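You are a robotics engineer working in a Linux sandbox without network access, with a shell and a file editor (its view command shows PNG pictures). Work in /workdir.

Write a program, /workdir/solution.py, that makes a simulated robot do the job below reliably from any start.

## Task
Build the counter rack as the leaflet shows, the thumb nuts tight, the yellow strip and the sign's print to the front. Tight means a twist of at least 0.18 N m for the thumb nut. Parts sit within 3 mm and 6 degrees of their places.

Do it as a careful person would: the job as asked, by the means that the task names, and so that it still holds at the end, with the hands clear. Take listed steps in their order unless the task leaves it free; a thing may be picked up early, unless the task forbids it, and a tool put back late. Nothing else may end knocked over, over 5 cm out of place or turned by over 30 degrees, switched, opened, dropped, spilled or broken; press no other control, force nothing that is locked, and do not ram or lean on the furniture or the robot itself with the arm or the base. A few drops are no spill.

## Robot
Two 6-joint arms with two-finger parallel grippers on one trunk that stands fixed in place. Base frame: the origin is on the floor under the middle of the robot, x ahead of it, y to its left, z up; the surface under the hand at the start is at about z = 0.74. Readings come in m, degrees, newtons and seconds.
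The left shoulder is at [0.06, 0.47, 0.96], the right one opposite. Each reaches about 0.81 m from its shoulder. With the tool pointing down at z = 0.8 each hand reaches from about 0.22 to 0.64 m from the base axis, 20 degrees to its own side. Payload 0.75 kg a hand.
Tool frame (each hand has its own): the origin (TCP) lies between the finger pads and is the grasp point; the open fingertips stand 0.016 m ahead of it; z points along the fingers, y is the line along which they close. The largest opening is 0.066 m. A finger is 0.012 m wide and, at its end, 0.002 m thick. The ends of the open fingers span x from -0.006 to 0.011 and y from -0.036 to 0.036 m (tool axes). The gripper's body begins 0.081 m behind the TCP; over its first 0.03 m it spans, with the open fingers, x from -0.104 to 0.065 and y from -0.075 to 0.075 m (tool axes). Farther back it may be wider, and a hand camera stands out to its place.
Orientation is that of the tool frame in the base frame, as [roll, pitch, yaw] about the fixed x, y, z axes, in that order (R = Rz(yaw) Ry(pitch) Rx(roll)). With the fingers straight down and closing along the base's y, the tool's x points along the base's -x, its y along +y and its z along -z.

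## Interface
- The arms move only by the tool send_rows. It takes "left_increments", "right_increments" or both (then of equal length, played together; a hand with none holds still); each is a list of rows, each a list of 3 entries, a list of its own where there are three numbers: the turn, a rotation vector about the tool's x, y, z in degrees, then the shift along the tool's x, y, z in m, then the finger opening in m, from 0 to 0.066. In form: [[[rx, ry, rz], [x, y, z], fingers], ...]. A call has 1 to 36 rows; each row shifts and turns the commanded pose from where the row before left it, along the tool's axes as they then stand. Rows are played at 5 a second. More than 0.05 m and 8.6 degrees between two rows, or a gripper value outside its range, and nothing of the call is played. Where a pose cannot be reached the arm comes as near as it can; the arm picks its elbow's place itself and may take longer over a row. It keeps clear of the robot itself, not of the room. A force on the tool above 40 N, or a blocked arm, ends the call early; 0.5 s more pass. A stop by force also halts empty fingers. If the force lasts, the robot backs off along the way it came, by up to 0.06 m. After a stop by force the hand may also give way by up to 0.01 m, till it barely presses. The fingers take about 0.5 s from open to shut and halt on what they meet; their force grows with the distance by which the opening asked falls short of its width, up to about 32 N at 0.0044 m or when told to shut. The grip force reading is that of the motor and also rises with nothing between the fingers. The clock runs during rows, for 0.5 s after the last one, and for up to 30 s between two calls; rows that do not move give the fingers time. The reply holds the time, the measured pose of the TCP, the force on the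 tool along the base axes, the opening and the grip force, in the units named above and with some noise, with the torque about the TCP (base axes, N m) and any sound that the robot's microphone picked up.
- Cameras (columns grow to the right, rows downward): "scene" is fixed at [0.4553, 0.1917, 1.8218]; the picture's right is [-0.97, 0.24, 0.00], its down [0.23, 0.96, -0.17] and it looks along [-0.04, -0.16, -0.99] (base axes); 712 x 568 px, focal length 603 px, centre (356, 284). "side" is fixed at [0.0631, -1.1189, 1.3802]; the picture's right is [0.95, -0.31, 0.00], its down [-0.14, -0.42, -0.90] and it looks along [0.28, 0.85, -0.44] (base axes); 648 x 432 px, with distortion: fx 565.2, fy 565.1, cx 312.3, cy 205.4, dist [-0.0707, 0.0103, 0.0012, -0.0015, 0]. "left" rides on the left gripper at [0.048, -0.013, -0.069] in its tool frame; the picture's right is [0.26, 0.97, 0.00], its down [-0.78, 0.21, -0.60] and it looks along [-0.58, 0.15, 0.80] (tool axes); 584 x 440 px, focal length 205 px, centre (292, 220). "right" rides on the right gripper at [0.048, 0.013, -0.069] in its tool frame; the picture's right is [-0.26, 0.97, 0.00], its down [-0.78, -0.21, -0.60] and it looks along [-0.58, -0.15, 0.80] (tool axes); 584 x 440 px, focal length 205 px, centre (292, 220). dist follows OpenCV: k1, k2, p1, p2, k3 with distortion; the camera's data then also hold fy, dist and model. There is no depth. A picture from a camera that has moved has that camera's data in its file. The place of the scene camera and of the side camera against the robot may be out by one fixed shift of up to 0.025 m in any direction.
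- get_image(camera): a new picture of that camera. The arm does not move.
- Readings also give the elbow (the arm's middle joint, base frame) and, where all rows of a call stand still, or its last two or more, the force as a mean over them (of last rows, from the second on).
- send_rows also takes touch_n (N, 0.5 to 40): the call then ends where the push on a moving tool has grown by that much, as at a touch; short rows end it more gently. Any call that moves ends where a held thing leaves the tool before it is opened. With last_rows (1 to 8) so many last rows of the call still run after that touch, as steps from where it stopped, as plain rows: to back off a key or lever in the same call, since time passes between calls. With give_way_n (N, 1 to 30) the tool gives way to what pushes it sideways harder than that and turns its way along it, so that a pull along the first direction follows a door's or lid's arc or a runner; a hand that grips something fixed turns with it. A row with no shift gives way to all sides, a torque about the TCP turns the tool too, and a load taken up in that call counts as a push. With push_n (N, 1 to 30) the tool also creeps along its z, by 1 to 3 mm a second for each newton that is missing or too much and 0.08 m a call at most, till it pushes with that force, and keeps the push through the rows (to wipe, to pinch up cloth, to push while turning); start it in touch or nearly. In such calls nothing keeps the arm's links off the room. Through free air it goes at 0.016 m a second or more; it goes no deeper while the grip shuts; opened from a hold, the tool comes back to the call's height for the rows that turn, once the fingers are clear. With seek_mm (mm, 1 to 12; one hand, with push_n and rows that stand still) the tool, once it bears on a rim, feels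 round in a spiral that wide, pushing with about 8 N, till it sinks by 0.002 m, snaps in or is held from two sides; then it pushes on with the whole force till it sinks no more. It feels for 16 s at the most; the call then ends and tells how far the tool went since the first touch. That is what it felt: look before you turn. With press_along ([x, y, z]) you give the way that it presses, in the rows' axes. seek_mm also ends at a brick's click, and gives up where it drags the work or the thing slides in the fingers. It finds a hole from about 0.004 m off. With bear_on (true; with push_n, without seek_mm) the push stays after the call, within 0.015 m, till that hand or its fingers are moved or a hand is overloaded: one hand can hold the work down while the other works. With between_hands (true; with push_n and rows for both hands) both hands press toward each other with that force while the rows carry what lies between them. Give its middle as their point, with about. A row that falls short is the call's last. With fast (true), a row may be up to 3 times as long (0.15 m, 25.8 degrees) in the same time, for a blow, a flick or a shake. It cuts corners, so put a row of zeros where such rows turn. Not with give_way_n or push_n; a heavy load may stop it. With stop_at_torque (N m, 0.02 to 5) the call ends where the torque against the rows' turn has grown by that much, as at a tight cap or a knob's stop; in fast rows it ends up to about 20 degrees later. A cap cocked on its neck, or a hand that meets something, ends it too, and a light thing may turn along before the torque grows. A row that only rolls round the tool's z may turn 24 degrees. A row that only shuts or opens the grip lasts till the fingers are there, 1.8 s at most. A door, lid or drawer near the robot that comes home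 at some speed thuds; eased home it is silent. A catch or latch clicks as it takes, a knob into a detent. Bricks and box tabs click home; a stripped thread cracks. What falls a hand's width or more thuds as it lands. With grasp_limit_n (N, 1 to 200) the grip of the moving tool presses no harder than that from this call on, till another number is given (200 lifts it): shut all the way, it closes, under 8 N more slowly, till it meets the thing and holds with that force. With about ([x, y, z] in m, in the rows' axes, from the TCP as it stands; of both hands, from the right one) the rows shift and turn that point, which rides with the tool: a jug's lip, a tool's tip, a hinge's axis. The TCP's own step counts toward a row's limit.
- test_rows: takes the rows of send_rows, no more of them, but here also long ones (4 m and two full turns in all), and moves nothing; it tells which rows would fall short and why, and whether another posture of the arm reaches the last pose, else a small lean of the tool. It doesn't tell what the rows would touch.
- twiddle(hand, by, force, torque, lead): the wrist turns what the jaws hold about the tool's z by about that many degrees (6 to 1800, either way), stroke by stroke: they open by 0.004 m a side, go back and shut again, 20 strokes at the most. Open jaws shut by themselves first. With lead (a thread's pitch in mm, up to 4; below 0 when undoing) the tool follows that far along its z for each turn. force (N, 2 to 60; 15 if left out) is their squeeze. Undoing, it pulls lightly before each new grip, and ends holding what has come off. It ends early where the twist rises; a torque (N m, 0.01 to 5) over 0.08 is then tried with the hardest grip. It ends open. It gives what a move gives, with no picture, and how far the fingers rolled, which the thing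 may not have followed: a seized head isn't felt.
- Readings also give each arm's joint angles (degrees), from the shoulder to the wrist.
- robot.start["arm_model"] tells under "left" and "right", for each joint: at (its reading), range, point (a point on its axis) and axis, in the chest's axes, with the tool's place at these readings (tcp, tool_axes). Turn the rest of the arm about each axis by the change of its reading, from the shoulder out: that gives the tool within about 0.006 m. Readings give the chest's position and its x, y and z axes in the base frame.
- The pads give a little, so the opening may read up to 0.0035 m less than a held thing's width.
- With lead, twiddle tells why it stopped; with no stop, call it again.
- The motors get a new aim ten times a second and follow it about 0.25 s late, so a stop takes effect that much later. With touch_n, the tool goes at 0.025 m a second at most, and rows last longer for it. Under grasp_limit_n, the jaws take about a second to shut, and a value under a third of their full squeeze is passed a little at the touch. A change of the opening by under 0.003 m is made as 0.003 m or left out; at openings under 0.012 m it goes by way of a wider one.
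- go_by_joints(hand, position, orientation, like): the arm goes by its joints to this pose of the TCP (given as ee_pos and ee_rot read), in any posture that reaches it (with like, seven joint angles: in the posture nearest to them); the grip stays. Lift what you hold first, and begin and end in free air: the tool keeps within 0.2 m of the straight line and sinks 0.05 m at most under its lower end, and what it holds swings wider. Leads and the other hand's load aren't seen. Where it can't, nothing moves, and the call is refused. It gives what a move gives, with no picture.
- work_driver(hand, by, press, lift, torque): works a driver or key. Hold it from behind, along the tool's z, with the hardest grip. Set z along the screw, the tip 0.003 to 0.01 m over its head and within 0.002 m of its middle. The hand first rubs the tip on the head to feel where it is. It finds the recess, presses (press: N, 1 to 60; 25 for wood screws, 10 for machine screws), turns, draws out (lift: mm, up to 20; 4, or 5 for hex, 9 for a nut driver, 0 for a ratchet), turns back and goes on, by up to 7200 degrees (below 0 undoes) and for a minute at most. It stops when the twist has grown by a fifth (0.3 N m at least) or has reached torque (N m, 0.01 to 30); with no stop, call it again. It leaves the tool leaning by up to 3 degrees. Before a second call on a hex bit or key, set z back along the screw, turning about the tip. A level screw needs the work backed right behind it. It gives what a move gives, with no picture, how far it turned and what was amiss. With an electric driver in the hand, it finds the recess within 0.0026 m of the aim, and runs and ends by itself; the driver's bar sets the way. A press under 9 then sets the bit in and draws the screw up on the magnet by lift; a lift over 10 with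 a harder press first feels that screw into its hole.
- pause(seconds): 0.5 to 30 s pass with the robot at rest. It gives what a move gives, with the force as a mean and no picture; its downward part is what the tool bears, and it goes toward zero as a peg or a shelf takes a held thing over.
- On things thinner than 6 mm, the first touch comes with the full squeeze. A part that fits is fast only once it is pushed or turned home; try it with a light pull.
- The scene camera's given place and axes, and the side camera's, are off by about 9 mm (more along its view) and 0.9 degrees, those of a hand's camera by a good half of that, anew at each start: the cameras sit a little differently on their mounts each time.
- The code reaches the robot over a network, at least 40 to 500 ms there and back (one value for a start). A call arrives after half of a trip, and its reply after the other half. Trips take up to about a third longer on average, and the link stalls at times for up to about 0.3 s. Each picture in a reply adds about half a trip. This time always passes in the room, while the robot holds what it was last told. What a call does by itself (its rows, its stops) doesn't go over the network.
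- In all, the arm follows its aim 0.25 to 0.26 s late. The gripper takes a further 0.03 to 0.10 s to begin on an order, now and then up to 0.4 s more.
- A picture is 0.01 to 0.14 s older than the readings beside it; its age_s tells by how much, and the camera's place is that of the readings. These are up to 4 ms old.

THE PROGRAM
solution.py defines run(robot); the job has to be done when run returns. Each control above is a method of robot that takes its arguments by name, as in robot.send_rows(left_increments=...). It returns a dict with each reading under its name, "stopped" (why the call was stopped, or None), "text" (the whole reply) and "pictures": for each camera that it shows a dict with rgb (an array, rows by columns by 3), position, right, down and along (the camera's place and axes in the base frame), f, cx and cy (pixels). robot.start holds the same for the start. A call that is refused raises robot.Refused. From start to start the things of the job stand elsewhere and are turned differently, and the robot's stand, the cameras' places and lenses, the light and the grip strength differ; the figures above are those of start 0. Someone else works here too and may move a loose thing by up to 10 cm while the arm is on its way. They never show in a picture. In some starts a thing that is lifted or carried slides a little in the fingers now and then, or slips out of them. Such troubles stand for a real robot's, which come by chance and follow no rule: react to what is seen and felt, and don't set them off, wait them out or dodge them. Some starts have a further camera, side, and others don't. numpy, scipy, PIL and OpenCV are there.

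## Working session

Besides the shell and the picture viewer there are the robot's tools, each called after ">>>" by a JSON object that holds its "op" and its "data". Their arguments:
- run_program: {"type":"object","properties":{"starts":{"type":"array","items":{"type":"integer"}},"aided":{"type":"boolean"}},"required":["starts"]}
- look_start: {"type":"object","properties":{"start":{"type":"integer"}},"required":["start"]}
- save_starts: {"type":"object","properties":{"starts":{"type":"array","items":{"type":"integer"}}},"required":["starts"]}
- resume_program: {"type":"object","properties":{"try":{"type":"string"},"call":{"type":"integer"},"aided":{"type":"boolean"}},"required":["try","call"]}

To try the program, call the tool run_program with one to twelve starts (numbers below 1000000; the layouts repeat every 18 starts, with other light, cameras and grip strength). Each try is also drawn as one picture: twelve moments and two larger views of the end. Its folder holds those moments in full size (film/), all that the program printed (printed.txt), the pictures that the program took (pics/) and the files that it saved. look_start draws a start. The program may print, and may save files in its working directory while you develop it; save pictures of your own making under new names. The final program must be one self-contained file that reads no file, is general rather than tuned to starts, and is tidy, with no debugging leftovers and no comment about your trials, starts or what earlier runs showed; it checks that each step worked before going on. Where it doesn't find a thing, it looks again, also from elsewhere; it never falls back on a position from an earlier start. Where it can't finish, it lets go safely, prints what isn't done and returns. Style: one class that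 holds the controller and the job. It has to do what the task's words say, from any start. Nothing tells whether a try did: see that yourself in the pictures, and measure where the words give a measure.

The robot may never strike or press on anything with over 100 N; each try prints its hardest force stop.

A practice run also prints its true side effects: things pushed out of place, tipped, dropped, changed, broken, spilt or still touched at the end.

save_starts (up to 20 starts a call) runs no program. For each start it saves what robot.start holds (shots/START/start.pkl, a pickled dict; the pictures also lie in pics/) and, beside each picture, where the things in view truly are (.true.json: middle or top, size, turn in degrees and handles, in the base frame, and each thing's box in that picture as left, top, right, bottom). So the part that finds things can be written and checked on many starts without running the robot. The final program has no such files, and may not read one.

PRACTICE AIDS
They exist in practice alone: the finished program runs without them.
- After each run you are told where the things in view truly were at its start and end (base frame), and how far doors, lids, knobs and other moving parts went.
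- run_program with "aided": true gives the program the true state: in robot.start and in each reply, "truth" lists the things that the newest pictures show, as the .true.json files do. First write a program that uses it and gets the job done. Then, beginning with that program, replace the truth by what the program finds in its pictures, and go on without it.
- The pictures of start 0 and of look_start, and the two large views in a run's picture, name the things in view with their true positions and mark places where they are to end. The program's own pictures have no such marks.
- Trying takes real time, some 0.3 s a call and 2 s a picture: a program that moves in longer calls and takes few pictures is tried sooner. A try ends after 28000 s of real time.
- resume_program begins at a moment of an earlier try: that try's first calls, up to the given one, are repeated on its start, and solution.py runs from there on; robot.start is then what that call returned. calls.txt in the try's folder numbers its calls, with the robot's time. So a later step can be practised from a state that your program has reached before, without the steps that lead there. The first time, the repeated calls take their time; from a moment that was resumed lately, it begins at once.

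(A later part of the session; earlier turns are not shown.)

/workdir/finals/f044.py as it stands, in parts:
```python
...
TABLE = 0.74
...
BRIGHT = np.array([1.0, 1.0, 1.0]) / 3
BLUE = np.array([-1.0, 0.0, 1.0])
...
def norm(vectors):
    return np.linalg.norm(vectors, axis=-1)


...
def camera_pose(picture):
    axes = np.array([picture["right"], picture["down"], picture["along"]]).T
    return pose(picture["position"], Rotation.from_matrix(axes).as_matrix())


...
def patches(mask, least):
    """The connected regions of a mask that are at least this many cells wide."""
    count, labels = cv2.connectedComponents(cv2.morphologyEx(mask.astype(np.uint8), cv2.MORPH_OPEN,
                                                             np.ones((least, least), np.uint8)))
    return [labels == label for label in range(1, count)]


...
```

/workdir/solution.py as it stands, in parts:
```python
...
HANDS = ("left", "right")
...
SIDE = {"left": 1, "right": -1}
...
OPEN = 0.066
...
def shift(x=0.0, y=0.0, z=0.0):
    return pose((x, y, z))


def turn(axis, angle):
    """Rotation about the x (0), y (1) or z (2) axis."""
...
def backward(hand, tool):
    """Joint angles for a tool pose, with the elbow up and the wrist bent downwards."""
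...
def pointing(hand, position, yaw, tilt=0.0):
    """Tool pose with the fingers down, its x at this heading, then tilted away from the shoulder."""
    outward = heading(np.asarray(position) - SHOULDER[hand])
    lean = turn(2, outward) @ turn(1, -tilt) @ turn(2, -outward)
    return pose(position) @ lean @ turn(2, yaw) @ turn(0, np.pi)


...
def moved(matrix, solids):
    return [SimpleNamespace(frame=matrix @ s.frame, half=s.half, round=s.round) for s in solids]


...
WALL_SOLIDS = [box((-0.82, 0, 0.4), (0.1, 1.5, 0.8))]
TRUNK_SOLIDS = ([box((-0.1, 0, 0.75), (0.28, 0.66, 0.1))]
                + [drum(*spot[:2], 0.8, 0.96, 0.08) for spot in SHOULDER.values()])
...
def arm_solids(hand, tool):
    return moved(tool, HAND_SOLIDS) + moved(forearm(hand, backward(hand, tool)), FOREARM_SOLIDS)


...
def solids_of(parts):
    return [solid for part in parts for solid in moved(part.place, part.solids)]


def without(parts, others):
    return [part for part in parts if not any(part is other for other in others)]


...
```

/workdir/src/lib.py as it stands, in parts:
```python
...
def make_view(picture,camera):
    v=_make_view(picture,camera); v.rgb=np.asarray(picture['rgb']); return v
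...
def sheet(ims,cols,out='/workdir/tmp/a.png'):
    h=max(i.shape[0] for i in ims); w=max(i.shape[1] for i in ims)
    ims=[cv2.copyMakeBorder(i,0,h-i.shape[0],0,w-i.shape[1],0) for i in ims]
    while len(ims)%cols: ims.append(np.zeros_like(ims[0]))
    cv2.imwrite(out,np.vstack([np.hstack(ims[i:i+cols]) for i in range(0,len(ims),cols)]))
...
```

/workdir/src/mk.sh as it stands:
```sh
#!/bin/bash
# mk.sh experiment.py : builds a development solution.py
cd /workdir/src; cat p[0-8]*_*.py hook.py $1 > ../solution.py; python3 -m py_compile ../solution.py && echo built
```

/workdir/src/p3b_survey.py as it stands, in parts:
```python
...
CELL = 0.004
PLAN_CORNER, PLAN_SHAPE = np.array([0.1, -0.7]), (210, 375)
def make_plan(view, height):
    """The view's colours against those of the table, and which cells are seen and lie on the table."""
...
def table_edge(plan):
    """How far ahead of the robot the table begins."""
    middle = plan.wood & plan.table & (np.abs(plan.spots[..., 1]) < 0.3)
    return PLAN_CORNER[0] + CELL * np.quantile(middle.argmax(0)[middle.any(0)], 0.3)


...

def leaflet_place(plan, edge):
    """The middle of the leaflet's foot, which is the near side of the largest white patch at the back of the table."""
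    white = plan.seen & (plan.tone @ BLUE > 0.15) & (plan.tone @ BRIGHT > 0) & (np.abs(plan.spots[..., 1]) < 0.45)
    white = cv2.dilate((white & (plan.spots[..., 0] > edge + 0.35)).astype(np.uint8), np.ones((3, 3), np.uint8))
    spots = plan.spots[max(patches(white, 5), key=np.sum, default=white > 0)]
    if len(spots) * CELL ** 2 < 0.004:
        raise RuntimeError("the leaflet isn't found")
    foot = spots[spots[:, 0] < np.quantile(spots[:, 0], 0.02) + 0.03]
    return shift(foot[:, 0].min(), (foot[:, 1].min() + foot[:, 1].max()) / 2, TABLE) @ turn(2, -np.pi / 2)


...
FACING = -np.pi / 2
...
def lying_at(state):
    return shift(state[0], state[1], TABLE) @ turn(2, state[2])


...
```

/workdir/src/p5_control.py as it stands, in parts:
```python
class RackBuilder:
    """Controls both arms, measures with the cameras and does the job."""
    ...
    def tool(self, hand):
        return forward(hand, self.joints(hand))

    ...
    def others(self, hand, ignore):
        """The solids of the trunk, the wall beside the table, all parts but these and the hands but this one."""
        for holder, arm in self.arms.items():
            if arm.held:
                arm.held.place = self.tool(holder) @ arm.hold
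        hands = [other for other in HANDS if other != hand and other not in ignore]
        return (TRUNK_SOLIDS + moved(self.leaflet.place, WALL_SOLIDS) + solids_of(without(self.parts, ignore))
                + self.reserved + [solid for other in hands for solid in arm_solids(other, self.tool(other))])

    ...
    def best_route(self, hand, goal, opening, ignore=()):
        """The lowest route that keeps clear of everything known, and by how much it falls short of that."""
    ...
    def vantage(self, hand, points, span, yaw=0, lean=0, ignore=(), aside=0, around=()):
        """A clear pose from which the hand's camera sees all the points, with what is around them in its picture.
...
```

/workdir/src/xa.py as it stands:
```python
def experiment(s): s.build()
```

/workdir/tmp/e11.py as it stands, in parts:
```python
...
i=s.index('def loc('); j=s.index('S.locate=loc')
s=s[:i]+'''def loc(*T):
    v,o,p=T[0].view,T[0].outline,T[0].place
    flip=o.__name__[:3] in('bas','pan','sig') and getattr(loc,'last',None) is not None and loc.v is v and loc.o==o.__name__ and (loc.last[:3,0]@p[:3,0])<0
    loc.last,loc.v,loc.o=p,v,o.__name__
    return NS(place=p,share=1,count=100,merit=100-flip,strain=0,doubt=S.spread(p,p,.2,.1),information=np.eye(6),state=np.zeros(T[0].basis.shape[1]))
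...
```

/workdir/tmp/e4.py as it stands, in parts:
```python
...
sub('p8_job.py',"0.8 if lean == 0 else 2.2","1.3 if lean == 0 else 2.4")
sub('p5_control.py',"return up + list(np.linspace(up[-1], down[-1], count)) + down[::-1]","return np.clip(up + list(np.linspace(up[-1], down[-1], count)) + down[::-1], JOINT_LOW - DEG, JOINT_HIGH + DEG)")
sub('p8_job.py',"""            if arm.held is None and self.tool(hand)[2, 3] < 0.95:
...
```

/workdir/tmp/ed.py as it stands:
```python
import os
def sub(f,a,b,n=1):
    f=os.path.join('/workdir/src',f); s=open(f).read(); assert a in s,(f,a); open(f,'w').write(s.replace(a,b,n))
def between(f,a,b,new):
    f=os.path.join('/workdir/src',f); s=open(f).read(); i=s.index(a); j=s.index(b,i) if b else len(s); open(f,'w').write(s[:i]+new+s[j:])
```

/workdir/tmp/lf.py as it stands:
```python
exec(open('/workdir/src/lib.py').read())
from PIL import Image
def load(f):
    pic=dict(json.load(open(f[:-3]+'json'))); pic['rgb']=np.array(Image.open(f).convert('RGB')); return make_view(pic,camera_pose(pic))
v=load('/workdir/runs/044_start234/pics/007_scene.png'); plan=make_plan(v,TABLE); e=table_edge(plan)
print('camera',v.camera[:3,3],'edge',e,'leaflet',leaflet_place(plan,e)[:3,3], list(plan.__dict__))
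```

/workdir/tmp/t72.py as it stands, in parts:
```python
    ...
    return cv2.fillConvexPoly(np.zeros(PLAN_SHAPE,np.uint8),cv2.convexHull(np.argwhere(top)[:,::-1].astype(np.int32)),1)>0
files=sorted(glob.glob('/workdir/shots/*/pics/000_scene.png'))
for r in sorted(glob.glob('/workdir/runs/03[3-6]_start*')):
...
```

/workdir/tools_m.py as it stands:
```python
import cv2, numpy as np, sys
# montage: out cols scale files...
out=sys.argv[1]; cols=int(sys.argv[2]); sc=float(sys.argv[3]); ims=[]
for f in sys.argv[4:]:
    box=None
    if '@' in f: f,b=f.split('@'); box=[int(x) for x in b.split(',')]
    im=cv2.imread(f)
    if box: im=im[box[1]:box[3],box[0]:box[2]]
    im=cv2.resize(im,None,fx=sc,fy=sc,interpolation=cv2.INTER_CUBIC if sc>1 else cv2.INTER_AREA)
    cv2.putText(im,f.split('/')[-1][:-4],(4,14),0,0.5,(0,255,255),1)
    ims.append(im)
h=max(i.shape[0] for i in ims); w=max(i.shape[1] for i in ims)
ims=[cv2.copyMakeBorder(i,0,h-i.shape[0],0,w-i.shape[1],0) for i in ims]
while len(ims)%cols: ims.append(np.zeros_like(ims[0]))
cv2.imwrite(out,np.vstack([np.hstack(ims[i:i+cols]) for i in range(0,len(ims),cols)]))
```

```bash
cd /workdir; sed -n 1,48p src/p3b_survey.py; cat >> tmp/lf.py <<'E'
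white = plan.seen & (plan.tone @ BLUE > 0.15) & (plan.tone @ BRIGHT > 0) & (plan.spots[..., 0] > e + 0.35)
im=np.dstack([np.clip(128+90*(plan.tone@BRIGHT),0,255)]*3).astype(np.uint8); im2=im.copy(); im2[white]=(0,0,255); im2[plan.table]=(0,160,0)
sheet([cv2.resize(i[::-1,::-1],None,fx=1.5,fy=1.5,interpolation=0) for i in (im,im2)],1)
print(PLAN_CORNER,CELL,white.shape)
for f in sorted(glob.glob('/workdir/runs/03[3-8]_*/')+glob.glob('/workdir/runs/04[24]_*/')):
    F=sorted(glob.glob(f+'pics/*_scene.png'))
    if len(F)<2: continue
    n=int(f.split('start')[1][:-1]); v=load(F[1]); plan=make_plan(v,TABLE); e=table_edge(plan)
    try: L=leaflet_place(plan,e)[:2,3]
    except Exception as x: L=np.zeros(2)
    print(n%18,n,'%.3f'%e,L.round(3),v.camera[:3,3].round(2),file=open('/workdir/tmp/lf.txt','a'))
E
rm -f tmp/lf.txt; timeout 60 python3 tmp/lf.py; sort -n tmp/lf.txt | awk '{a[$1]=a[$1]" "$4","$5} END{for(k in a) print k,a[k]}' | tr -d '[]' | sort -n; sort -k6 tmp/lf.txt | awk '{print $6}' | tr -d '[' | sort -n | tail -8 | tr '\n' ' '
```

```text
# A plan is a picture redrawn from above, with a cell for each spot of the table.
CELL = 0.004
PLAN_CORNER, PLAN_SHAPE = np.array([0.1, -0.7]), (210, 375)


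def make_plan(view, height):
    """The view's colours against those of the table, and which cells are seen and lie on the table."""
    spots = np.c_[PLAN_CORNER + CELL * grid(*map(np.arange, PLAN_SHAPE)), np.full(np.prod(PLAN_SHAPE), height)]
    pixels = project(view, spots)
    seen = in_sight(view, pixels).reshape(PLAN_SHAPE)
    tone = sample(view.tone, pixels.reshape(*PLAN_SHAPE, 2))
    warm = seen & (tone @ BLUE < np.quantile((tone @ BLUE)[seen], 0.3))
    tone -= np.median(tone[warm], 0)
    wood = seen & (np.abs(tone @ BLUE) < 0.14) & (tone @ RED < 0.12)
    pieces = sorted(patches(wood, 5), key=np.sum, reverse=True) or [seen]
    top = pieces[:1] + [piece for piece in pieces if piece[pieces[0].any(1)].sum() > max(200, 0.9 * piece.sum())]
    hull = cv2.convexHull(np.argwhere(np.any(top, 0))[:, ::-1].astype(np.int32))
    table = cv2.fillConvexPoly(np.zeros(PLAN_SHAPE, np.uint8), hull, 1) > 0
    return SimpleNamespace(tone=tone, seen=seen, wood=wood, table=table, spots=spots.reshape(*PLAN_SHAPE, 3))


def patches(mask, least):
    """The connected regions of a mask that are at least this many cells wide."""
    count, labels = cv2.connectedComponents(cv2.morphologyEx(mask.astype(np.uint8), cv2.MORPH_OPEN,
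                                                             np.ones((least, least), np.uint8)))
    return [labels == label for label in range(1, count)]


def within_table(plan, margin):
    """The cells that lie this far inside the table's edges; a margin below zero takes in cells outside."""
    inside, outside = (cv2.distanceTransform(mask.astype(np.uint8), cv2.DIST_L2, 3)
                       for mask in (plan.table, ~plan.table))
    return CELL * (inside - outside) > margin


def best_rectangle(plan, contrast, step, half, taken):
    """The place of the rectangle whose sides best follow edges of this contrast, away from what is taken.

    The edges' flux through the sides is summed up as their divergence over the area.
    """
    image = cv2.GaussianBlur(plan.tone @ contrast, (0, 0), 1.2)
    room = distances(plan.spots.reshape(-1, 3), taken).reshape(PLAN_SHAPE)
    change = np.array(np.gradient(image)) * plan.seen * (room > 6 * MM)
    change /= np.hypot(np.hypot(*change), step / 6)
    flux = -np.gradient(change[0], axis=0) - np.gradient(change[1], axis=1)
    blocked = (room < -2 * MM) | ~within_table(plan, -0.08)
    image = (flux * CELL / (4 * sum(half)) - blocked * CELL ** 2 / np.prod(half)).astype(np.float32)
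camera [0.7371 0.2849 2.1141] edge 0.252 leaflet [ 0.672 -0.06   0.74 ] ['tone', 'seen', 'wood', 'table', 'spots']
[ 0.1 -0.7] 0.004 (210, 375)
0  0.636,0.01 ,0.672 0.656,0.022 0.656,0.022 0.656,0.022 0.652,0.018 0.652,0.018
1  0.7,0.036 0.704,0.026 0.716,0.022 0.688,0.034 0.688,0.034 0.724,0.006
2  0.744,0.082 0.744,0.082 0.744,0.082 0.776,0.03 0.768,0.048 0.748,0.054 0.748,0.056
3  0.7,0.05 0.708,0.022 0.708,0.006 0.716,0.026 0.692,0.022 0.712,0.034
4  0.584,0.064 0.6,0.088 0.58,0.104 0.58,0.104 0.588,0.086 0.6,0.068
5  0.704,0.024 0.696,0.04 0.724,0.038 0.7,0.042 0.684,0.02
6  0.632,0.07 0.652,0.05 0.644,0.058 0.644,0.058 0.652,0.094 0.632,0.086
7  0.7,0.09 0.704,0.084 0.704,0.098 0.716,0.088 0.692,0.084
8  0.752,0. 0.764,0.04 0.752,0.03 0.752,0.03 ,0.74 0.724,0.054
9  0.616,0.118 0.636,0.124 0.656,0.14 0.636,0.122 0.668,0.152
10  0.752,0.124 0.76,0.066 0.748,0.084 0.748,0.084 0.748,0.084
11  0.692,0.03 0.692,0.042 0.712,0.022 0.712,0.022 0.712,0.022 0.712,0.022 0.712,0.022 0.74,0.04
12  0.696,0.048 0.696,0.046 0.74,0.004 0.692,0.006 0.692,0.006 0.692,0.006
13  0.764,0.082 0.748,0.078 0.78,0.072
14  0.716,0.162 0.68,0.162 0.688,0.156 0.688,0.156
15  0.724,0.022 0.704,0.03 0.68,0.066
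16  0.724,0.02 0.708,0.07
17  0.704,0.022 0.684,0.028 0.728,0.028 0.728,0.028 ,0.732 ,0.732
0.59 0.6 0.62 0.63 0.63 0.63 0.63 0.63 
```

View /workdir/tmp/a.png

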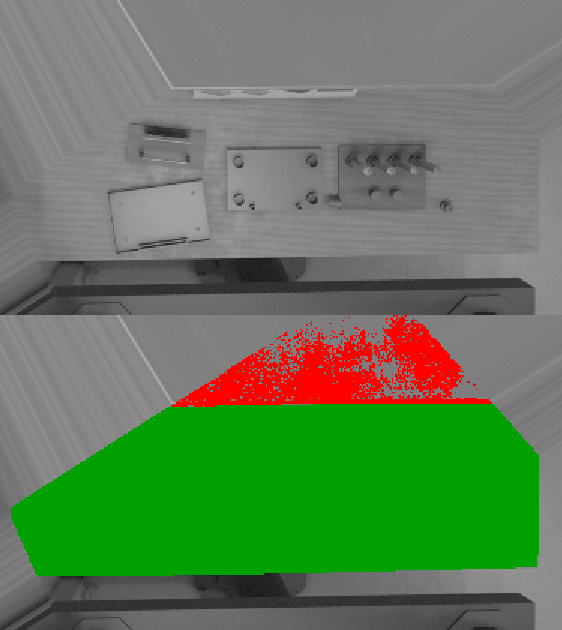

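```bash
cd /workdir; cat > tmp/lf2.py <<'E'
exec(open('/workdir/src/lib.py').read())
from PIL import Image
def load(f):
    pic=dict(json.load(open(f[:-3]+'json'))); pic['rgb']=np.array(Image.open(f).convert('RGB')); return make_view(pic,camera_pose(pic))
def new_place(plan, edge):
    back = plan.seen & (plan.spots[..., 0] > edge + 0.35) & (np.abs(plan.spots[..., 1]) < 0.45)
    light = np.where(back & (plan.tone @ BLUE > 0.15), plan.tone @ BRIGHT, 0)
    top=np.sort(light, None)[-150]
    white = cv2.dilate((light > 0.4 * top).astype(np.uint8), np.ones((3, 3), np.uint8))
    spots = plan.spots[max(patches(white, 5), key=np.sum, default=white > 0)]
    if len(spots) * CELL ** 2 < 0.004: return np.zeros(2),top,0
    foot = spots[spots[:, 0] < np.quantile(spots[:, 0], 0.02) + 0.03]
    return np.array([foot[:, 0].min(), (foot[:, 1].min() + foot[:, 1].max()) / 2]),top,len(spots) * CELL ** 2
F={}
for f in sorted(glob.glob('/workdir/shots/*/pics/000_scene.png')): F[int(f.split('/')[3])]=f
for d in sorted(glob.glob('/workdir/runs/03[3-8]_*/')+glob.glob('/workdir/runs/04[24]_*/')):
    P=sorted(glob.glob(d+'pics/*_scene.png'))
    if len(P)>1: F[int(d.split('start')[1][:-1])]=P[1]
R=[]
for n,f in F.items():
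    v=load(f); plan=make_plan(v,TABLE); e=table_edge(plan)
    try: L=leaflet_place(plan,e)[:2,3]
    except Exception: L=np.zeros(2)
    N,top,area=new_place(plan,e); R.append((n,L,N,top,area,v.camera[0,3],'runs' in f))
med={k:np.median([r[1] for r in R if r[0]%18==k],0) for k in range(18)}
print(len(R),'pictures; top range',min(r[3] for r in R),max(r[3] for r in R),'least area',sorted(round(r[4],4) for r in R)[:4],'cam x',sorted(round(float(r[5]),2) for r in R)[-6:])
for n,L,N,top,area,cx,run in R:
    if norm(L-N)>0.009 or abs(N-med[n%18])[1]>0.045: print(n,run,'old',((L-med[n%18])*1e3).round(),'new',((N-med[n%18])*1e3).round(),'top %.2f area %.3f camx %.2f'%(top,area,cx))
E
timeout 100 python3 tmp/lf2.py
```

```text
167 pictures; top range 0.39134041468302405 0.5674718221028645 least area [0.0082, 0.0296, 0.0437, 0.0446] cam x [0.7, 0.71, 0.71, 0.72, 0.73, 0.74]
127 False old [  6. -48.] new [  6. -50.] top 0.43 area 0.086 camx 0.23
130 False old [ -6. -83.] new [ -6. -85.] top 0.55 area 0.135 camx 0.02
17 False old [12. 48.] new [12. 46.] top 0.52 area 0.086 camx 0.25
234 True old [ 24. -75.] new [ 28. -43.] top 0.39 area 0.008 camx 0.74
38 False old [-10. -52.] new [-10. -54.] top 0.51 area 0.072 camx 0.33
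77 True old [-18. -12.] new [-14. -60.] top 0.42 area 0.055 camx 0.73
```

```bash
cd /workdir; python3 - <<'E'
s=open('tmp/lf2.py').read()
s=s[:s.index('R=[]')].replace('def new_place(plan, edge):','def new_place(plan, edge, share, wide):').replace('0.4 * top','share * top').replace('''    spots = plan.spots[max(''','''    white = cv2.morphologyEx(white, cv2.MORPH_CLOSE, np.ones((1, wide), np.uint8))
    spots = plan.spots[max(''')
s+='''
VAR=[(0,1),(.25,1),(.25,15),(.33,15),(.4,15),(.33,25)]
R={}
for n,f in F.items():
    v=load(f); plan=make_plan(v,TABLE); e=table_edge(plan)
    R[n]=np.array([new_place(plan,e,*q)[0] for q in VAR])
med={k:np.median([r[0] for n,r in R.items() if n%18==k],0) for k in range(18)}
Er={n:(r-med[n%18])*1e3 for n,r in R.items()}
print('rms',np.sqrt(np.mean(np.square(list(Er.values())),0)).round(1).tolist())
for n,e in Er.items():
    if np.abs(e-e[0]).max()>9: print(n,e.round().astype(int).tolist())
'''
open('tmp/lf3.py','w').write(s)
E
timeout 100 python3 tmp/lf3.py
```

```text
rms [[15.6, 19.1], [15.7, 19.2], [15.6, 18.9], [15.6, 18.8], [15.8, 18.7], [15.6, 18.8]]
234 [[24, -75], [28, -41], [24, 47], [24, 47], [24, 47], [24, 47]]
77 [[-18, -12], [-14, -54], [-14, -14], [-14, -14], [-14, -14], [-14, -14]]
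```

```bash
cd /workdir/tmp; python3 - <<'E'
exec(open('ed.py').read())
between('p3b_survey.py','def leaflet_place(plan, edge):','    spots = plan.spots[max(patches(white, 5)','''def leaflet_place(plan, edge):
    """The middle of the leaflet's foot, which is the near side of the largest white patch at the back of the table.

    White is what comes near the lightest there. Gaps along the foot, where the leaflet's pictures are, get closed.
    """
    back = plan.seen & (plan.spots[..., 0] > edge + 0.35) & (np.abs(plan.spots[..., 1]) < 0.45)
    light = np.where(back & (plan.tone @ BLUE > 0.15), plan.tone @ BRIGHT, 0)
    white = cv2.dilate((light > np.sort(light, None)[-150] / 3).astype(np.uint8), np.ones((3, 3), np.uint8))
    white = cv2.morphologyEx(white, cv2.MORPH_CLOSE, np.ones((1, 15), np.uint8))
''')
sub('p5_control.py','''        """The solids of the trunk, the wall beside the table, all parts but these and the hands but this one."""
''','''        """The solids of the trunk, the wall beside the table, all parts but these and the hands but this one.

        The wall is reckoned from the leaflet, but never taken to be so near that it leaves the parked hand no room.
        """
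''')
sub('p5_control.py','''        return (TRUNK_SOLIDS + moved(self.leaflet.place, WALL_SOLIDS) + solids_of(without(self.parts, ignore))
                + self.reserved + [solid for other in hands for solid in arm_solids(other, self.tool(other))])''',
'''        wall = moved(shift(y=max(0, -self.leaflet.place[1, 3])) @ self.leaflet.place, WALL_SOLIDS)
        return (TRUNK_SOLIDS + wall + solids_of(without(self.parts, ignore)) + self.reserved
                + [solid for other in hands for solid in arm_solids(other, self.tool(other))])''')
E
cd ..; bash src/mk.sh xa.py; (cd tmp/fk; timeout 60 python3 dry.py 0 2>&1 | tail -2) & timeout 60 python3 tmp/lf2.py | head -3; wait; cat src/p[0-9]*_*.py > solution.py; python3 -m py_compile solution.py && cp solution.py finals/f045.py; echo "long lines: $(awk 'length>120' solution.py | wc -l)"; python3 - <<'E'
import pickle,numpy as np
exec(open('/workdir/solution.py').read())
start=pickle.load(open('/workdir/shots/234/start.pkl','rb'))
b=RackBuilder(SimpleNamespace(start=start))
for hand in HANDS:
    t=pointing(hand,(0.3,0.66*SIDE[hand],1.05),np.pi); b.arms[hand].goal=backward(hand,t)
    b.reading[hand+'_ee_pos']=t[:3,3]; b.reading[hand+'_ee_rot']=Rotation.from_matrix(t[:3,:3]).as_euler('xyz',degrees=True)
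b.base.place=lying_at((0.438,0.03,FACING))
for y in (-0.1,-0.06,0,0.03,0.06):
    b.leaflet.place=shift(0.672,y,TABLE)@turn(2,-np.pi/2)
    print(y,'lack %.4f'%b.best_route('left',b.vantage('left',b.base.place[:3,3],0.27,0,0,[b.base]),OPEN)[0])
E
```

```text
built
167 pictures; top range 0.39134041468302405 0.5674718221028645 least area [0.0082, 0.0296, 0.0437, 0.0446] cam x [0.7, 0.71, 0.71, 0.72, 0.73, 0.74]
127 False old [  2. -50.] new [  2. -50.] top 0.43 area 0.086 camx 0.23
130 False old [ -8. -84.] new [ -8. -84.] top 0.55 area 0.135 camx 0.02
The rack is built.
calls 592 t 1320 cpu 35
long lines: 0
-0.1 lack -0.0030
-0.06 lack -0.0030
0 lack -0.0030
0.03 lack -0.0030
0.06 lack -0.0160
```

>>> {"op": "run_program", "data": {"starts": [234,236,237,238,239,240,241,242,243,244,245], "aided": false}}

```text
start 234: the program ran to its end; ended at 1781 s after 698 calls; force stops 0; side effects: none; picture: runs/046_start234/film.png
truly, at the start (base frame, m): rack base middle [0.438, 0.03, 0.759], turned -90.0 degrees; top pan middle [0.345, 0.331, 0.751], turned 97.0 degrees; rack post middle [0.483, -0.171, 0.819], turned -90.0 degrees; rack post middle [0.483, -0.227, 0.819], turned -90.0 degrees; rack post middle [0.483, -0.283, 0.819], turned -90.0 degrees; rack post middle [0.483, -0.339, 0.819], turned -90.0 degrees; wire guard middle [0.502, 0.315, 0.779], turned -97.0 degrees; price sign middle [0.554, 0.308, 0.787], turned -97.0 degrees; thumb nut middle [0.377, -0.127, 0.757], turned -148.0 degrees; thumb nut middle [0.398, -0.227, 0.765], turned 90.0 degrees; thumb nut middle [0.398, -0.283, 0.765], turned 90.0 degrees; thumb nut middle [0.359, -0.423, 0.755], turned 85.0 degrees; post board middle [0.438, -0.255, 0.752], turned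 -90.0 degrees; sign board middle [0.526, 0.312, 0.757], turned -97.0 degrees
truly, at the end (base frame, m): rack base middle [0.4, 0.018, 0.759], turned -95.0 degrees; top pan middle [0.402, 0.018, 0.892], turned -94.0 degrees; rack post middle [0.455, 0.108, 0.825], turned 4.0 degrees; rack post middle [0.361, 0.116, 0.825], turned -18.0 degrees; rack post middle [0.441, -0.081, 0.825], turned -61.0 degrees; rack post middle [0.345, -0.072, 0.825], turned -32.0 degrees; wire guard middle [0.333, 0.023, 0.785], turned -95.0 degrees; price sign middle [0.473, 0.012, 0.921], turned -94.0 degrees; thumb nut middle [0.441, -0.081, 0.899], turned -167.0 degrees; thumb nut middle [0.455, 0.108, 0.899], turned -97.0 degrees; thumb nut middle [0.361, 0.116, 0.9], turned -46.0 degrees; thumb nut middle [0.345, -0.072, 0.9], turned -53.0 degrees
nut 1: the nut isn't where it was
The rack is built.

start 236: the program ran to its end; ended at 686 s after 243 calls; force stops 0; side effects: none; picture: runs/046_start236/film.png
truly, at the start (base frame, m): rack base middle [0.468, 0.025, 0.759], turned 90.0 degrees; top pan middle [0.458, 0.314, 0.751], turned -104.0 degrees; rack post middle [0.582, -0.176, 0.819], turned -90.0 degrees; rack post middle [0.582, -0.232, 0.819], turned -90.0 degrees; rack post middle [0.582, -0.287, 0.819], turned -90.0 degrees; rack post middle [0.581, -0.343, 0.819], turned -90.0 degrees; wire guard middle [0.619, 0.36, 0.779], turned -94.0 degrees; price sign middle [0.672, 0.356, 0.787], turned -94.0 degrees; thumb nut middle [0.515, -0.172, 0.765], turned 161.0 degrees; thumb nut middle [0.497, -0.231, 0.765], turned 90.0 degrees; thumb nut middle [0.504, -0.28, 0.765], turned -108.0 degrees; thumb nut middle [0.503, -0.358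, 0.765], turned -37.0 degrees; post board middle [0.537, -0.259, 0.752], turned -90.0 degrees
truly, at the end (base frame, m): rack base middle [0.41, 0.008, 0.759], turned -91.0 degrees; top pan middle [0.458, 0.314, 0.751], turned -104.0 degrees; rack post middle [0.74, -0.175, 0.75], turned 17.0 degrees; rack post middle [0.578, -0.253, 0.818], turned -91.0 degrees; rack post middle [0.582, -0.289, 0.819], turned -90.0 degrees; rack post middle [0.581, -0.343, 0.819], turned -90.0 degrees; wire guard middle [0.342, 0.011, 0.785], turned -91.0 degrees; price sign middle [0.672, 0.356, 0.787], turned -93.0 degrees; thumb nut middle [0.399, -0.379, 0.755], turned -3.0 degrees; thumb nut middle [0.497, -0.231, 0.765], turned 90.0 degrees; thumb nut middle [0.504, -0.28, 0.765], turned -108.0 degrees; thumb nut middle [0.503, -0.358, 0.765], turned -37.0 degrees
the base: the base isn't where it was
post 1: stopped in row 5 (right hand): the held thing left the tool; the commanded pose is now the measured one
post 1: the post isn't where it was
post 1: the post isn't where it was
post 1: the post isn't where it was
post 1: the post isn't where it was
Not done: post 1, post 2, post 3, post 4, the top pan, nut 1, nut 2, nut 3, nut 4, the sign

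start 237: the program ran to its end; ended at 1653 s after 644 calls; force stops 0; side effects: none; picture: runs/046_start237/film.png
truly, at the start (base frame, m): rack base middle [0.488, 0.03, 0.759], turned -90.0 degrees; top pan middle [0.4, 0.32, 0.751], turned 94.0 degrees; rack post middle [0.526, -0.17, 0.819], turned -92.0 degrees; rack post middle [0.524, -0.226, 0.819], turned -92.0 degrees; rack post middle [0.522, -0.282, 0.819], turned -92.0 degrees; rack post middle [0.52, -0.338, 0.819], turned -92.0 degrees; wire guard middle [0.567, 0.357, 0.779], turned -97.0 degrees; price sign middle [0.619, 0.35, 0.787], turned -97.0 degrees; thumb nut middle [0.423, -0.15, 0.765], turned 180.0 degrees; thumb nut middle [0.439, -0.223, 0.765], turned 88.0 degrees; thumb nut middle [0.437, -0.279, 0.765], turned 88.0 degrees; thumb nut middle [0.435, -0.335, 0.765], turned 88.0 degrees
truly, at the end (base frame, m): rack base middle [0.39, 0.017, 0.759], turned -91.0 degrees; top pan middle [0.39, 0.017, 0.892], turned -91.0 degrees; rack post middle [0.439, 0.111, 0.825], turned -7.0 degrees; rack post middle [0.344, 0.113, 0.825], turned -20.0 degrees; rack post middle [0.436, -0.078, 0.825], turned 168.0 degrees; rack post middle [0.34, -0.077, 0.825], turned -63.0 degrees; wire guard middle [0.322, 0.018, 0.785], turned -91.0 degrees; price sign middle [0.46, 0.016, 0.921], turned -91.0 degrees; thumb nut middle [0.34, -0.077, 0.899], turned -141.0 degrees; thumb nut middle [0.439, 0.111, 0.899], turned -175.0 degrees; thumb nut middle [0.344, 0.113, 0.899], turned 126.0 degrees; thumb nut middle [0.436, -0.078, 0.899], turned 90.0 degrees
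the sign: the sign isn't where it was
The rack is built.

start 238: the program ran to its end; ended at 1640 s after 668 calls; force stops 0; side effects: none; picture: runs/046_start238/film.png
truly, at the start (base frame, m): rack base middle [0.355, 0.11, 0.759], turned -88.0 degrees; top pan middle [0.331, 0.383, 0.751], turned -93.0 degrees; rack post middle [0.433, -0.121, 0.819], turned -90.0 degrees; rack post middle [0.433, -0.177, 0.819], turned -90.0 degrees; rack post middle [0.433, -0.233, 0.819], turned -90.0 degrees; rack post middle [0.433, -0.289, 0.819], turned -90.0 degrees; wire guard middle [0.488, 0.434, 0.779], turned -100.0 degrees; price sign middle [0.54, 0.425, 0.787], turned -100.0 degrees; thumb nut middle [0.357, -0.111, 0.765], turned 81.0 degrees; thumb nut middle [0.365, -0.184, 0.765], turned 111.0 degrees; thumb nut middle [0.348, -0.233, 0.765], turned 90.0 degrees; thumb nut middle [0.348, -0.289, 0.765], turned 90.0 degrees; post board middle [0.388, -0.205, 0.752], turned -90.0 degrees; sign board middle [0.513, 0.43, 0.757], turned -100.0 degrees; counter rack leaflet middle [0.698, 0.08, 0.873], turned -90.0 degrees
truly, at the end (base frame, m): rack base middle [0.329, 0.076, 0.759], turned -89.0 degrees; top pan middle [0.33, 0.075, 0.892], turned -88.0 degrees; rack post middle [0.375, 0.172, 0.825], turned 132.0 degrees; rack post middle [0.28, 0.17, 0.825], turned 42.0 degrees; rack post middle [0.379, -0.018, 0.825], turned -103.0 degrees; rack post middle [0.283, -0.02, 0.825], turned -51.0 degrees; price sign middle [0.4, 0.076, 0.921], turned -88.0 degrees; thumb nut middle [0.379, -0.018, 0.899], turned -85.0 degrees; thumb nut middle [0.375, 0.172, 0.899], turned 158.0 degrees; thumb nut middle [0.28, 0.17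, 0.899], turned 53.0 degrees; thumb nut middle [0.283, -0.02, 0.899], turned 138.0 degrees; sign board middle [0.514, 0.43, 0.757], turned -101.0 degrees
The rack is built.

start 239: the program ran to its end; ended at 1628 s after 687 calls; force stops 0; side effects: none; picture: runs/046_start239/film.png
truly, at the start (base frame, m): rack base middle [0.419, 0.039, 0.759], turned -113.0 degrees; top pan middle [0.402, 0.333, 0.751], turned -85.0 degrees; rack post middle [0.533, -0.171, 0.819], turned -90.0 degrees; rack post middle [0.533, -0.227, 0.819], turned -90.0 degrees; rack post middle [0.533, -0.283, 0.819], turned -90.0 degrees; rack post middle [0.533, -0.339, 0.819], turned -90.0 degrees; wire guard middle [0.553, 0.311, 0.779], turned -93.0 degrees; price sign middle [0.606, 0.308, 0.787], turned -93.0 degrees; thumb nut middle [0.463, -0.157, 0.765], turned -139.0 degrees; thumb nut middle [0.456, -0.222, 0.765], turned 175.0 degrees; thumb nut middle [0.448, -0.283, 0.765], turned 90.0 degrees; thumb nut middle [0.46, -0.366, 0.765], turned 54.0 degrees; post board middle [0.488, -0.255, 0.752], turned -90.0 degrees
truly, at the end (base frame, m): rack base middle [0.398, 0.016, 0.759], turned -95.0 degrees; top pan middle [0.399, 0.015, 0.892], turned -95.0 degrees; rack post middle [0.454, 0.108, 0.825], turned -6.0 degrees; rack post middle [0.358, 0.115, 0.825], turned -14.0 degrees; rack post middle [0.438, -0.083, 0.825], turned -100.0 degrees; rack post middle [0.342, -0.075, 0.825], turned -86.0 degrees; wire guard middle [0.33, 0.022, 0.785], turned -95.0 degrees; price sign middle [0.469, 0.009, 0.921], turned -95.0 degrees; thumb nut middle [0.454, 0.108, 0.899], turned -70.0 degrees; thumb nut middle [0.358, 0.115, 0.899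], turned 43.0 degrees; thumb nut middle [0.342, -0.075, 0.899], turned 137.0 degrees; thumb nut middle [0.438, -0.083, 0.899], turned 64.0 degrees
the top pan: the pan has been moved
The rack is built.

start 240: the program ran to its end; ended at 2289 s after 955 calls; force stops 0; side effects: none; picture: runs/046_start240/film.png
truly, at the start (base frame, m): rack base middle [0.404, 0.093, 0.759], turned -91.0 degrees; top pan middle [0.359, 0.409, 0.751], turned -79.0 degrees; rack post middle [0.472, -0.121, 0.819], turned -87.0 degrees; rack post middle [0.476, -0.177, 0.819], turned -87.0 degrees; rack post middle [0.479, -0.233, 0.819], turned -87.0 degrees; rack post middle [0.482, -0.289, 0.819], turned -87.0 degrees; wire guard middle [0.522, 0.412, 0.779], turned -87.0 degrees; price sign middle [0.575, 0.414, 0.787], turned -87.0 degrees; thumb nut middle [0.388, -0.126, 0.765], turned 93.0 degrees; thumb nut middle [0.391, -0.182, 0.765], turned 93.0 degrees; thumb nut middle [0.394, -0.238, 0.765], turned 93.0 degrees; thumb nut middle [0.417, -0.31, 0.765], turned -112.0 degrees; post board middle [0.432, -0.208, 0.752], turned -87.0 degrees
truly, at the end (base frame, m): rack base middle [0.341, 0.062, 0.759], turned -94.0 degrees; top pan middle [0.342, 0.063, 0.892], turned -93.0 degrees; rack post middle [0.395, 0.154, 0.825], turned -7.0 degrees; rack post middle [0.3, 0.16, 0.825], turned 25.0 degrees; rack post middle [0.383, -0.036, 0.825], turned -53.0 degrees; rack post middle [0.287, -0.029, 0.825], turned -44.0 degrees; wire guard middle [0.271, 0.067, 0.785], turned -94.0 degrees; price sign middle [0.413, 0.058, 0.921], turned -93.0 degrees; thumb nut middle [0.383, -0.036, 0.899], turned -38.0 degrees; thumb nut middle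 [0.395, 0.154, 0.899], turned 9.0 degrees; thumb nut middle [0.3, 0.16, 0.899], turned -77.0 degrees; thumb nut middle [0.287, -0.029, 0.899], turned -52.0 degrees
the sign: the sign doesn't go into its place
the sign: the sign doesn't go into its place
The rack is built.

start 241: the program ran to its end; ended at 1757 s after 698 calls; force stops 0; side effects: none; picture: runs/046_start241/film.png
truly, at the start (base frame, m): rack base middle [0.488, 0.08, 0.759], turned -90.0 degrees; top pan middle [0.391, 0.353, 0.751], turned -89.0 degrees; rack post middle [0.52, -0.118, 0.819], turned -87.0 degrees; rack post middle [0.523, -0.174, 0.819], turned -87.0 degrees; rack post middle [0.526, -0.23, 0.819], turned -87.0 degrees; rack post middle [0.529, -0.286, 0.819], turned -87.0 degrees; wire guard middle [0.587, 0.403, 0.779], turned -75.0 degrees; price sign middle [0.638, 0.416, 0.787], turned -75.0 degrees; thumb nut middle [0.435, -0.123, 0.765], turned 93.0 degrees; thumb nut middle [0.438, -0.179, 0.765], turned 93.0 degrees; thumb nut middle [0.457, -0.237, 0.765], turned 117.0 degrees; thumb nut middle [0.444, -0.291, 0.765], turned 93.0 degrees; post board middle [0.479, -0.205, 0.752], turned -87.0 degrees
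truly, at the end (base frame, m): rack base middle [0.357, 0.054, 0.759], turned -90.0 degrees; top pan middle [0.358, 0.054, 0.892], turned -90.0 degrees; rack post middle [0.404, 0.149, 0.825], turned -20.0 degrees; rack post middle [0.31, 0.148, 0.825], turned -25.0 degrees; rack post middle [0.406, -0.04, 0.825], turned -137.0 degrees; rack post middle [0.309, -0.041, 0.825], turned -145.0 degrees; wire guard middle [0.289, 0.054, 0.785], turned -90.0 degrees; price sign middle [0.428, 0.053, 0.921], turned -89.0 degrees; thumb nut middle [0.404, 0.149, 0.899], turned -126.0 degrees; thumb nut middle [0.31, 0.148, 0.9], turned -45.0 degrees; thumb nut middle [0.309, -0.041, 0.9], turned 160.0 degrees; thumb nut middle [0.406, -0.04, 0.899], turned 87.0 degrees
The rack is built.

start 242: the program ran to its end; ended at 1709 s after 659 calls; force stops 0; side effects: none; picture: runs/046_start242/film.png
truly, at the start (base frame, m): rack base middle [0.479, 0.029, 0.759], turned 100.0 degrees; top pan middle [0.459, 0.332, 0.751], turned 77.0 degrees; rack post middle [0.583, -0.171, 0.819], turned -90.0 degrees; rack post middle [0.583, -0.227, 0.819], turned -90.0 degrees; rack post middle [0.583, -0.283, 0.819], turned -90.0 degrees; rack post middle [0.583, -0.339, 0.819], turned -90.0 degrees; wire guard middle [0.608, 0.31, 0.779], turned -90.0 degrees; price sign middle [0.661, 0.31, 0.787], turned -90.0 degrees; thumb nut middle [0.498, -0.171, 0.765], turned 90.0 degrees; thumb nut middle [0.498, -0.227, 0.765], turned 90.0 degrees; thumb nut middle [0.498, -0.283, 0.765], turned 90.0 degrees; thumb nut middle [0.498, -0.339, 0.765], turned 90.0 degrees; sign board middle [0.633, 0.31, 0.757], turned -90.0 degrees
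truly, at the end (base frame, m): rack base middle [0.403, 0.01, 0.759], turned -90.0 degrees; top pan middle [0.405, 0.01, 0.892], turned -90.0 degrees; rack post middle [0.451, 0.104, 0.825], turned -20.0 degrees; rack post middle [0.355, 0.104, 0.825], turned -23.0 degrees; rack post middle [0.451, -0.085, 0.825], turned -154.0 degrees; rack post middle [0.355, -0.085, 0.825], turned -84.0 degrees; wire guard middle [0.335, 0.01, 0.785], turned -90.0 degrees; price sign middle [0.475, 0.01, 0.921], turned -89.0 degrees; thumb nut middle [0.451, -0.085, 0.899], turned -89.0 degrees; thumb nut middle [0.451, 0.104, 0.899], turned -89.0 degrees; thumb nut middle [0.355, 0.104, 0.899], turned -43.0 degrees; thumb nut middle [0.355, -0.085, 0.899], turned 146.0 degrees
the base: the base isn't where it was
The rack is built.

start 243: the program ran to its end; ended at 1698 s after 706 calls; force stops 0; side effects: none; picture: runs/046_start243/film.png
truly, at the start (base frame, m): rack base middle [0.438, 0.13, 0.759], turned -90.0 degrees; top pan middle [0.366, 0.434, 0.751], turned -90.0 degrees; rack post middle [0.48, -0.074, 0.819], turned -94.0 degrees; rack post middle [0.476, -0.13, 0.819], turned -94.0 degrees; rack post middle [0.472, -0.186, 0.819], turned -94.0 degrees; rack post middle [0.469, -0.242, 0.819], turned -94.0 degrees; wire guard middle [0.522, 0.451, 0.779], turned -77.0 degrees; price sign middle [0.574, 0.463, 0.787], turned -77.0 degrees; thumb nut middle [0.395, -0.068, 0.765], turned 86.0 degrees; thumb nut middle [0.391, -0.124, 0.765], turned 86.0 degrees; thumb nut middle [0.388, -0.18, 0.765], turned 86.0 degrees; thumb nut middle [0.372, -0.262, 0.765], turned 53.0 degrees; sign board middle [0.547, 0.457, 0.757],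 turned -77.0 degrees; post board middle [0.429, -0.155, 0.752], turned -94.0 degrees; counter rack leaflet middle [0.748, 0.13, 0.873], turned -90.0 degrees
truly, at the end (base frame, m): rack base middle [0.306, 0.106, 0.759], turned -89.0 degrees; top pan middle [0.306, 0.105, 0.892], turned -88.0 degrees; rack post middle [0.351, 0.202, 0.825], turned 40.0 degrees; rack post middle [0.256, 0.2, 0.825], turned 10.0 degrees; rack post middle [0.356, 0.013, 0.825], turned -119.0 degrees; rack post middle [0.259, 0.01, 0.825], turned -67.0 degrees; price sign middle [0.377, 0.108, 0.921], turned -88.0 degrees; thumb nut middle [0.356, 0.013, 0.899], turned -63.0 degrees; thumb nut middle [0.351, 0.202, 0.899], turned 13.0 degrees; thumb nut middle [0.256, 0.199, 0.899], turned -15.0 degrees; thumb nut middle [0.259, 0.01, 0.899], turned 102.0 degrees
the top pan: stopped in row 6 (left hand): the held thing left the tool; the commanded pose is now the measured one
The rack is built.

start 244: the program ran to its end; ended at 1641 s after 696 calls; force stops 0; side effects: none; picture: runs/046_start244/film.png
truly, at the start (base frame, m): rack base middle [0.538, 0.08, 0.759], turned -90.0 degrees; top pan middle [0.454, 0.426, 0.751], turned -85.0 degrees; rack post middle [0.583, -0.121, 0.819], turned -90.0 degrees; rack post middle [0.583, -0.177, 0.819], turned -90.0 degrees; rack post middle [0.583, -0.233, 0.819], turned -90.0 degrees; rack post middle [0.583, -0.289, 0.819], turned -90.0 degrees; wire guard middle [0.605, 0.385, 0.779], turned -91.0 degrees; price sign middle [0.658, 0.384, 0.787], turned -91.0 degrees; thumb nut middle [0.509, -0.125, 0.765], turned -80.0 degrees; thumb nut middle [0.498, -0.177, 0.765], turned 90.0 degrees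; thumb nut middle [0.498, -0.233, 0.765], turned 90.0 degrees; thumb nut middle [0.498, -0.289, 0.765], turned 90.0 degrees; post board middle [0.538, -0.205, 0.752], turned -90.0 degrees; sign board middle [0.63, 0.384, 0.757], turned -91.0 degrees
truly, at the end (base frame, m): rack base middle [0.404, 0.045, 0.759], turned -90.0 degrees; top pan middle [0.404, 0.045, 0.892], turned -90.0 degrees; rack post middle [0.452, 0.14, 0.825], turned -33.0 degrees; rack post middle [0.357, 0.141, 0.825], turned -43.0 degrees; rack post middle [0.452, -0.05, 0.825], turned -116.0 degrees; rack post middle [0.355, -0.05, 0.825], turned -50.0 degrees; wire guard middle [0.336, 0.046, 0.785], turned -90.0 degrees; price sign middle [0.475, 0.044, 0.921], turned -90.0 degrees; thumb nut middle [0.452, -0.05, 0.899], turned 115.0 degrees; thumb nut middle [0.452, 0.14, 0.899], turned 5.0 degrees; thumb nut middle [0.357, 0.141, 0.899], turned -90.0 degrees; thumb nut middle [0.355, -0.05, 0.899], turned 110.0 degrees
The rack is built.

start 245: the program ran to its end; ended at 1498 s after 660 calls; force stops 0; side effects: none; picture: runs/046_start245/film.png
truly, at the start (base frame, m): rack base middle [0.427, 0.042, 0.759], turned -81.0 degrees; top pan middle [0.43, 0.382, 0.751], turned -90.0 degrees; rack post middle [0.533, -0.171, 0.819], turned -90.0 degrees; rack post middle [0.533, -0.227, 0.819], turned -90.0 degrees; rack post middle [0.533, -0.283, 0.819], turned -90.0 degrees; rack post middle [0.533, -0.339, 0.819], turned -90.0 degrees; wire guard middle [0.569, 0.359, 0.779], turned -86.0 degrees; price sign middle [0.622, 0.363, 0.787], turned -86.0 degrees; thumb nut middle [0.465, -0.094, 0.755], turned -103.0 degrees; thumb nut middle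 [0.456, -0.203, 0.765], turned -153.0 degrees; thumb nut middle [0.446, -0.271, 0.765], turned -99.0 degrees; thumb nut middle [0.45, -0.352, 0.765], turned 78.0 degrees; post board middle [0.488, -0.255, 0.752], turned -90.0 degrees; sign board middle [0.594, 0.361, 0.757], turned -86.0 degrees
truly, at the end (base frame, m): rack base middle [0.401, 0.015, 0.759], turned -89.0 degrees; top pan middle [0.401, 0.014, 0.892], turned -90.0 degrees; rack post middle [0.448, 0.111, 0.825], turned 2.0 degrees; rack post middle [0.353, 0.109, 0.825], turned -26.0 degrees; rack post middle [0.45, -0.079, 0.825], turned -122.0 degrees; rack post middle [0.354, -0.08, 0.825], turned -99.0 degrees; wire guard middle [0.333, 0.014, 0.785], turned -90.0 degrees; price sign middle [0.471, 0.014, 0.921], turned -90.0 degrees; thumb nut middle [0.354, -0.08, 0.899], turned -35.0 degrees; thumb nut middle [0.448, 0.111, 0.899], turned -71.0 degrees; thumb nut middle [0.353, 0.109, 0.899], turned -115.0 degrees; thumb nut middle [0.45, -0.079, 0.899], turned 84.0 degrees
The rack is built.
```

```bash
cd /workdir; cmp solution.py finals/f045.py && echo same; python3 - <<'E'
s=open('tmp/ck42.py').read()
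i=s.index('D={'); j=s.index('def loc')
s=s[:i]+'''D={234:((400,18,-95),(402,18,-94),(333,23),(473,12),[(455,108),(361,116),(441,-81),(345,-72)]),
237:((390,17,-91),(390,17,-91),(322,18),(460,16),[(439,111),(344,113),(436,-78),(340,-77)]),
238:((329,76,-89),(330,75,-88),(np.nan,0),(400,76),[(375,172),(280,170),(379,-18),(283,-20)]),
239:((398,16,-95),(399,15,-95),(330,22),(469,9),[(454,108),(358,115),(438,-83),(342,-75)]),
240:((341,62,-94),(342,63,-93),(271,67),(413,58),[(395,154),(300,160),(383,-36),(287,-29)]),
241:((357,54,-90),(358,54,-90),(289,54),(428,53),[(404,149),(310,148),(406,-40),(309,-41)]),
242:((403,10,-90),(405,10,-90),(335,10),(475,10),[(451,104),(355,104),(451,-85),(355,-85)]),
243:((306,106,-89),(306,105,-88),(np.nan,0),(377,108),[(351,202),(256,200),(356,13),(259,10)]),
244:((404,45,-90),(404,45,-90),(336,46),(475,44),[(452,140),(357,141),(452,-50),(355,-50)]),
245:((401,15,-89),(401,14,-90),(333,14),(471,14),[(448,111),(353,109),(450,-79),(354,-80)])}
'''+s[j:]
exec(s)
E
L=""; for s in 238 243; do L="$L $(ls runs/046_start$s/pics/*_right.png | tail -2 | head -1)"; done; echo $L; python3 tools_m.py tmp/mg.png 2 1.1 $L
```

```text
same
234 pan 2.0 guard 1.2 sign/pan 1.1 sign/base 2.5 posts 1.5
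237 pan 0.0 guard 0.2 sign/pan 0.8 sign/base 0.8 posts 0.9
238 pan 1.4 guard nan sign/pan 1.7 sign/base 1.3 posts 0.7
239 pan 1.4 guard 0.3 sign/pan 0.6 sign/base 1.0 posts 1.5
240 pan 1.4 guard 2.2 sign/pan 1.3 sign/base 1.7 posts 0.8
241 pan 1.0 guard 0.0 sign/pan 1.3 sign/base 1.0 posts 1.4
242 pan 2.0 guard 0.0 sign/pan 0.8 sign/base 1.2 posts 1.0
243 pan 1.0 guard nan sign/pan 0.6 sign/base 0.8 posts 1.3
244 pan 0.0 guard 1.0 sign/pan 1.0 sign/base 1.0 posts 1.4
245 pan 1.0 guard 0.2 sign/pan 0.8 sign/base 2.4 posts 1.7
runs/046_start238/pics/683_right.png runs/046_start243/pics/752_right.png
```

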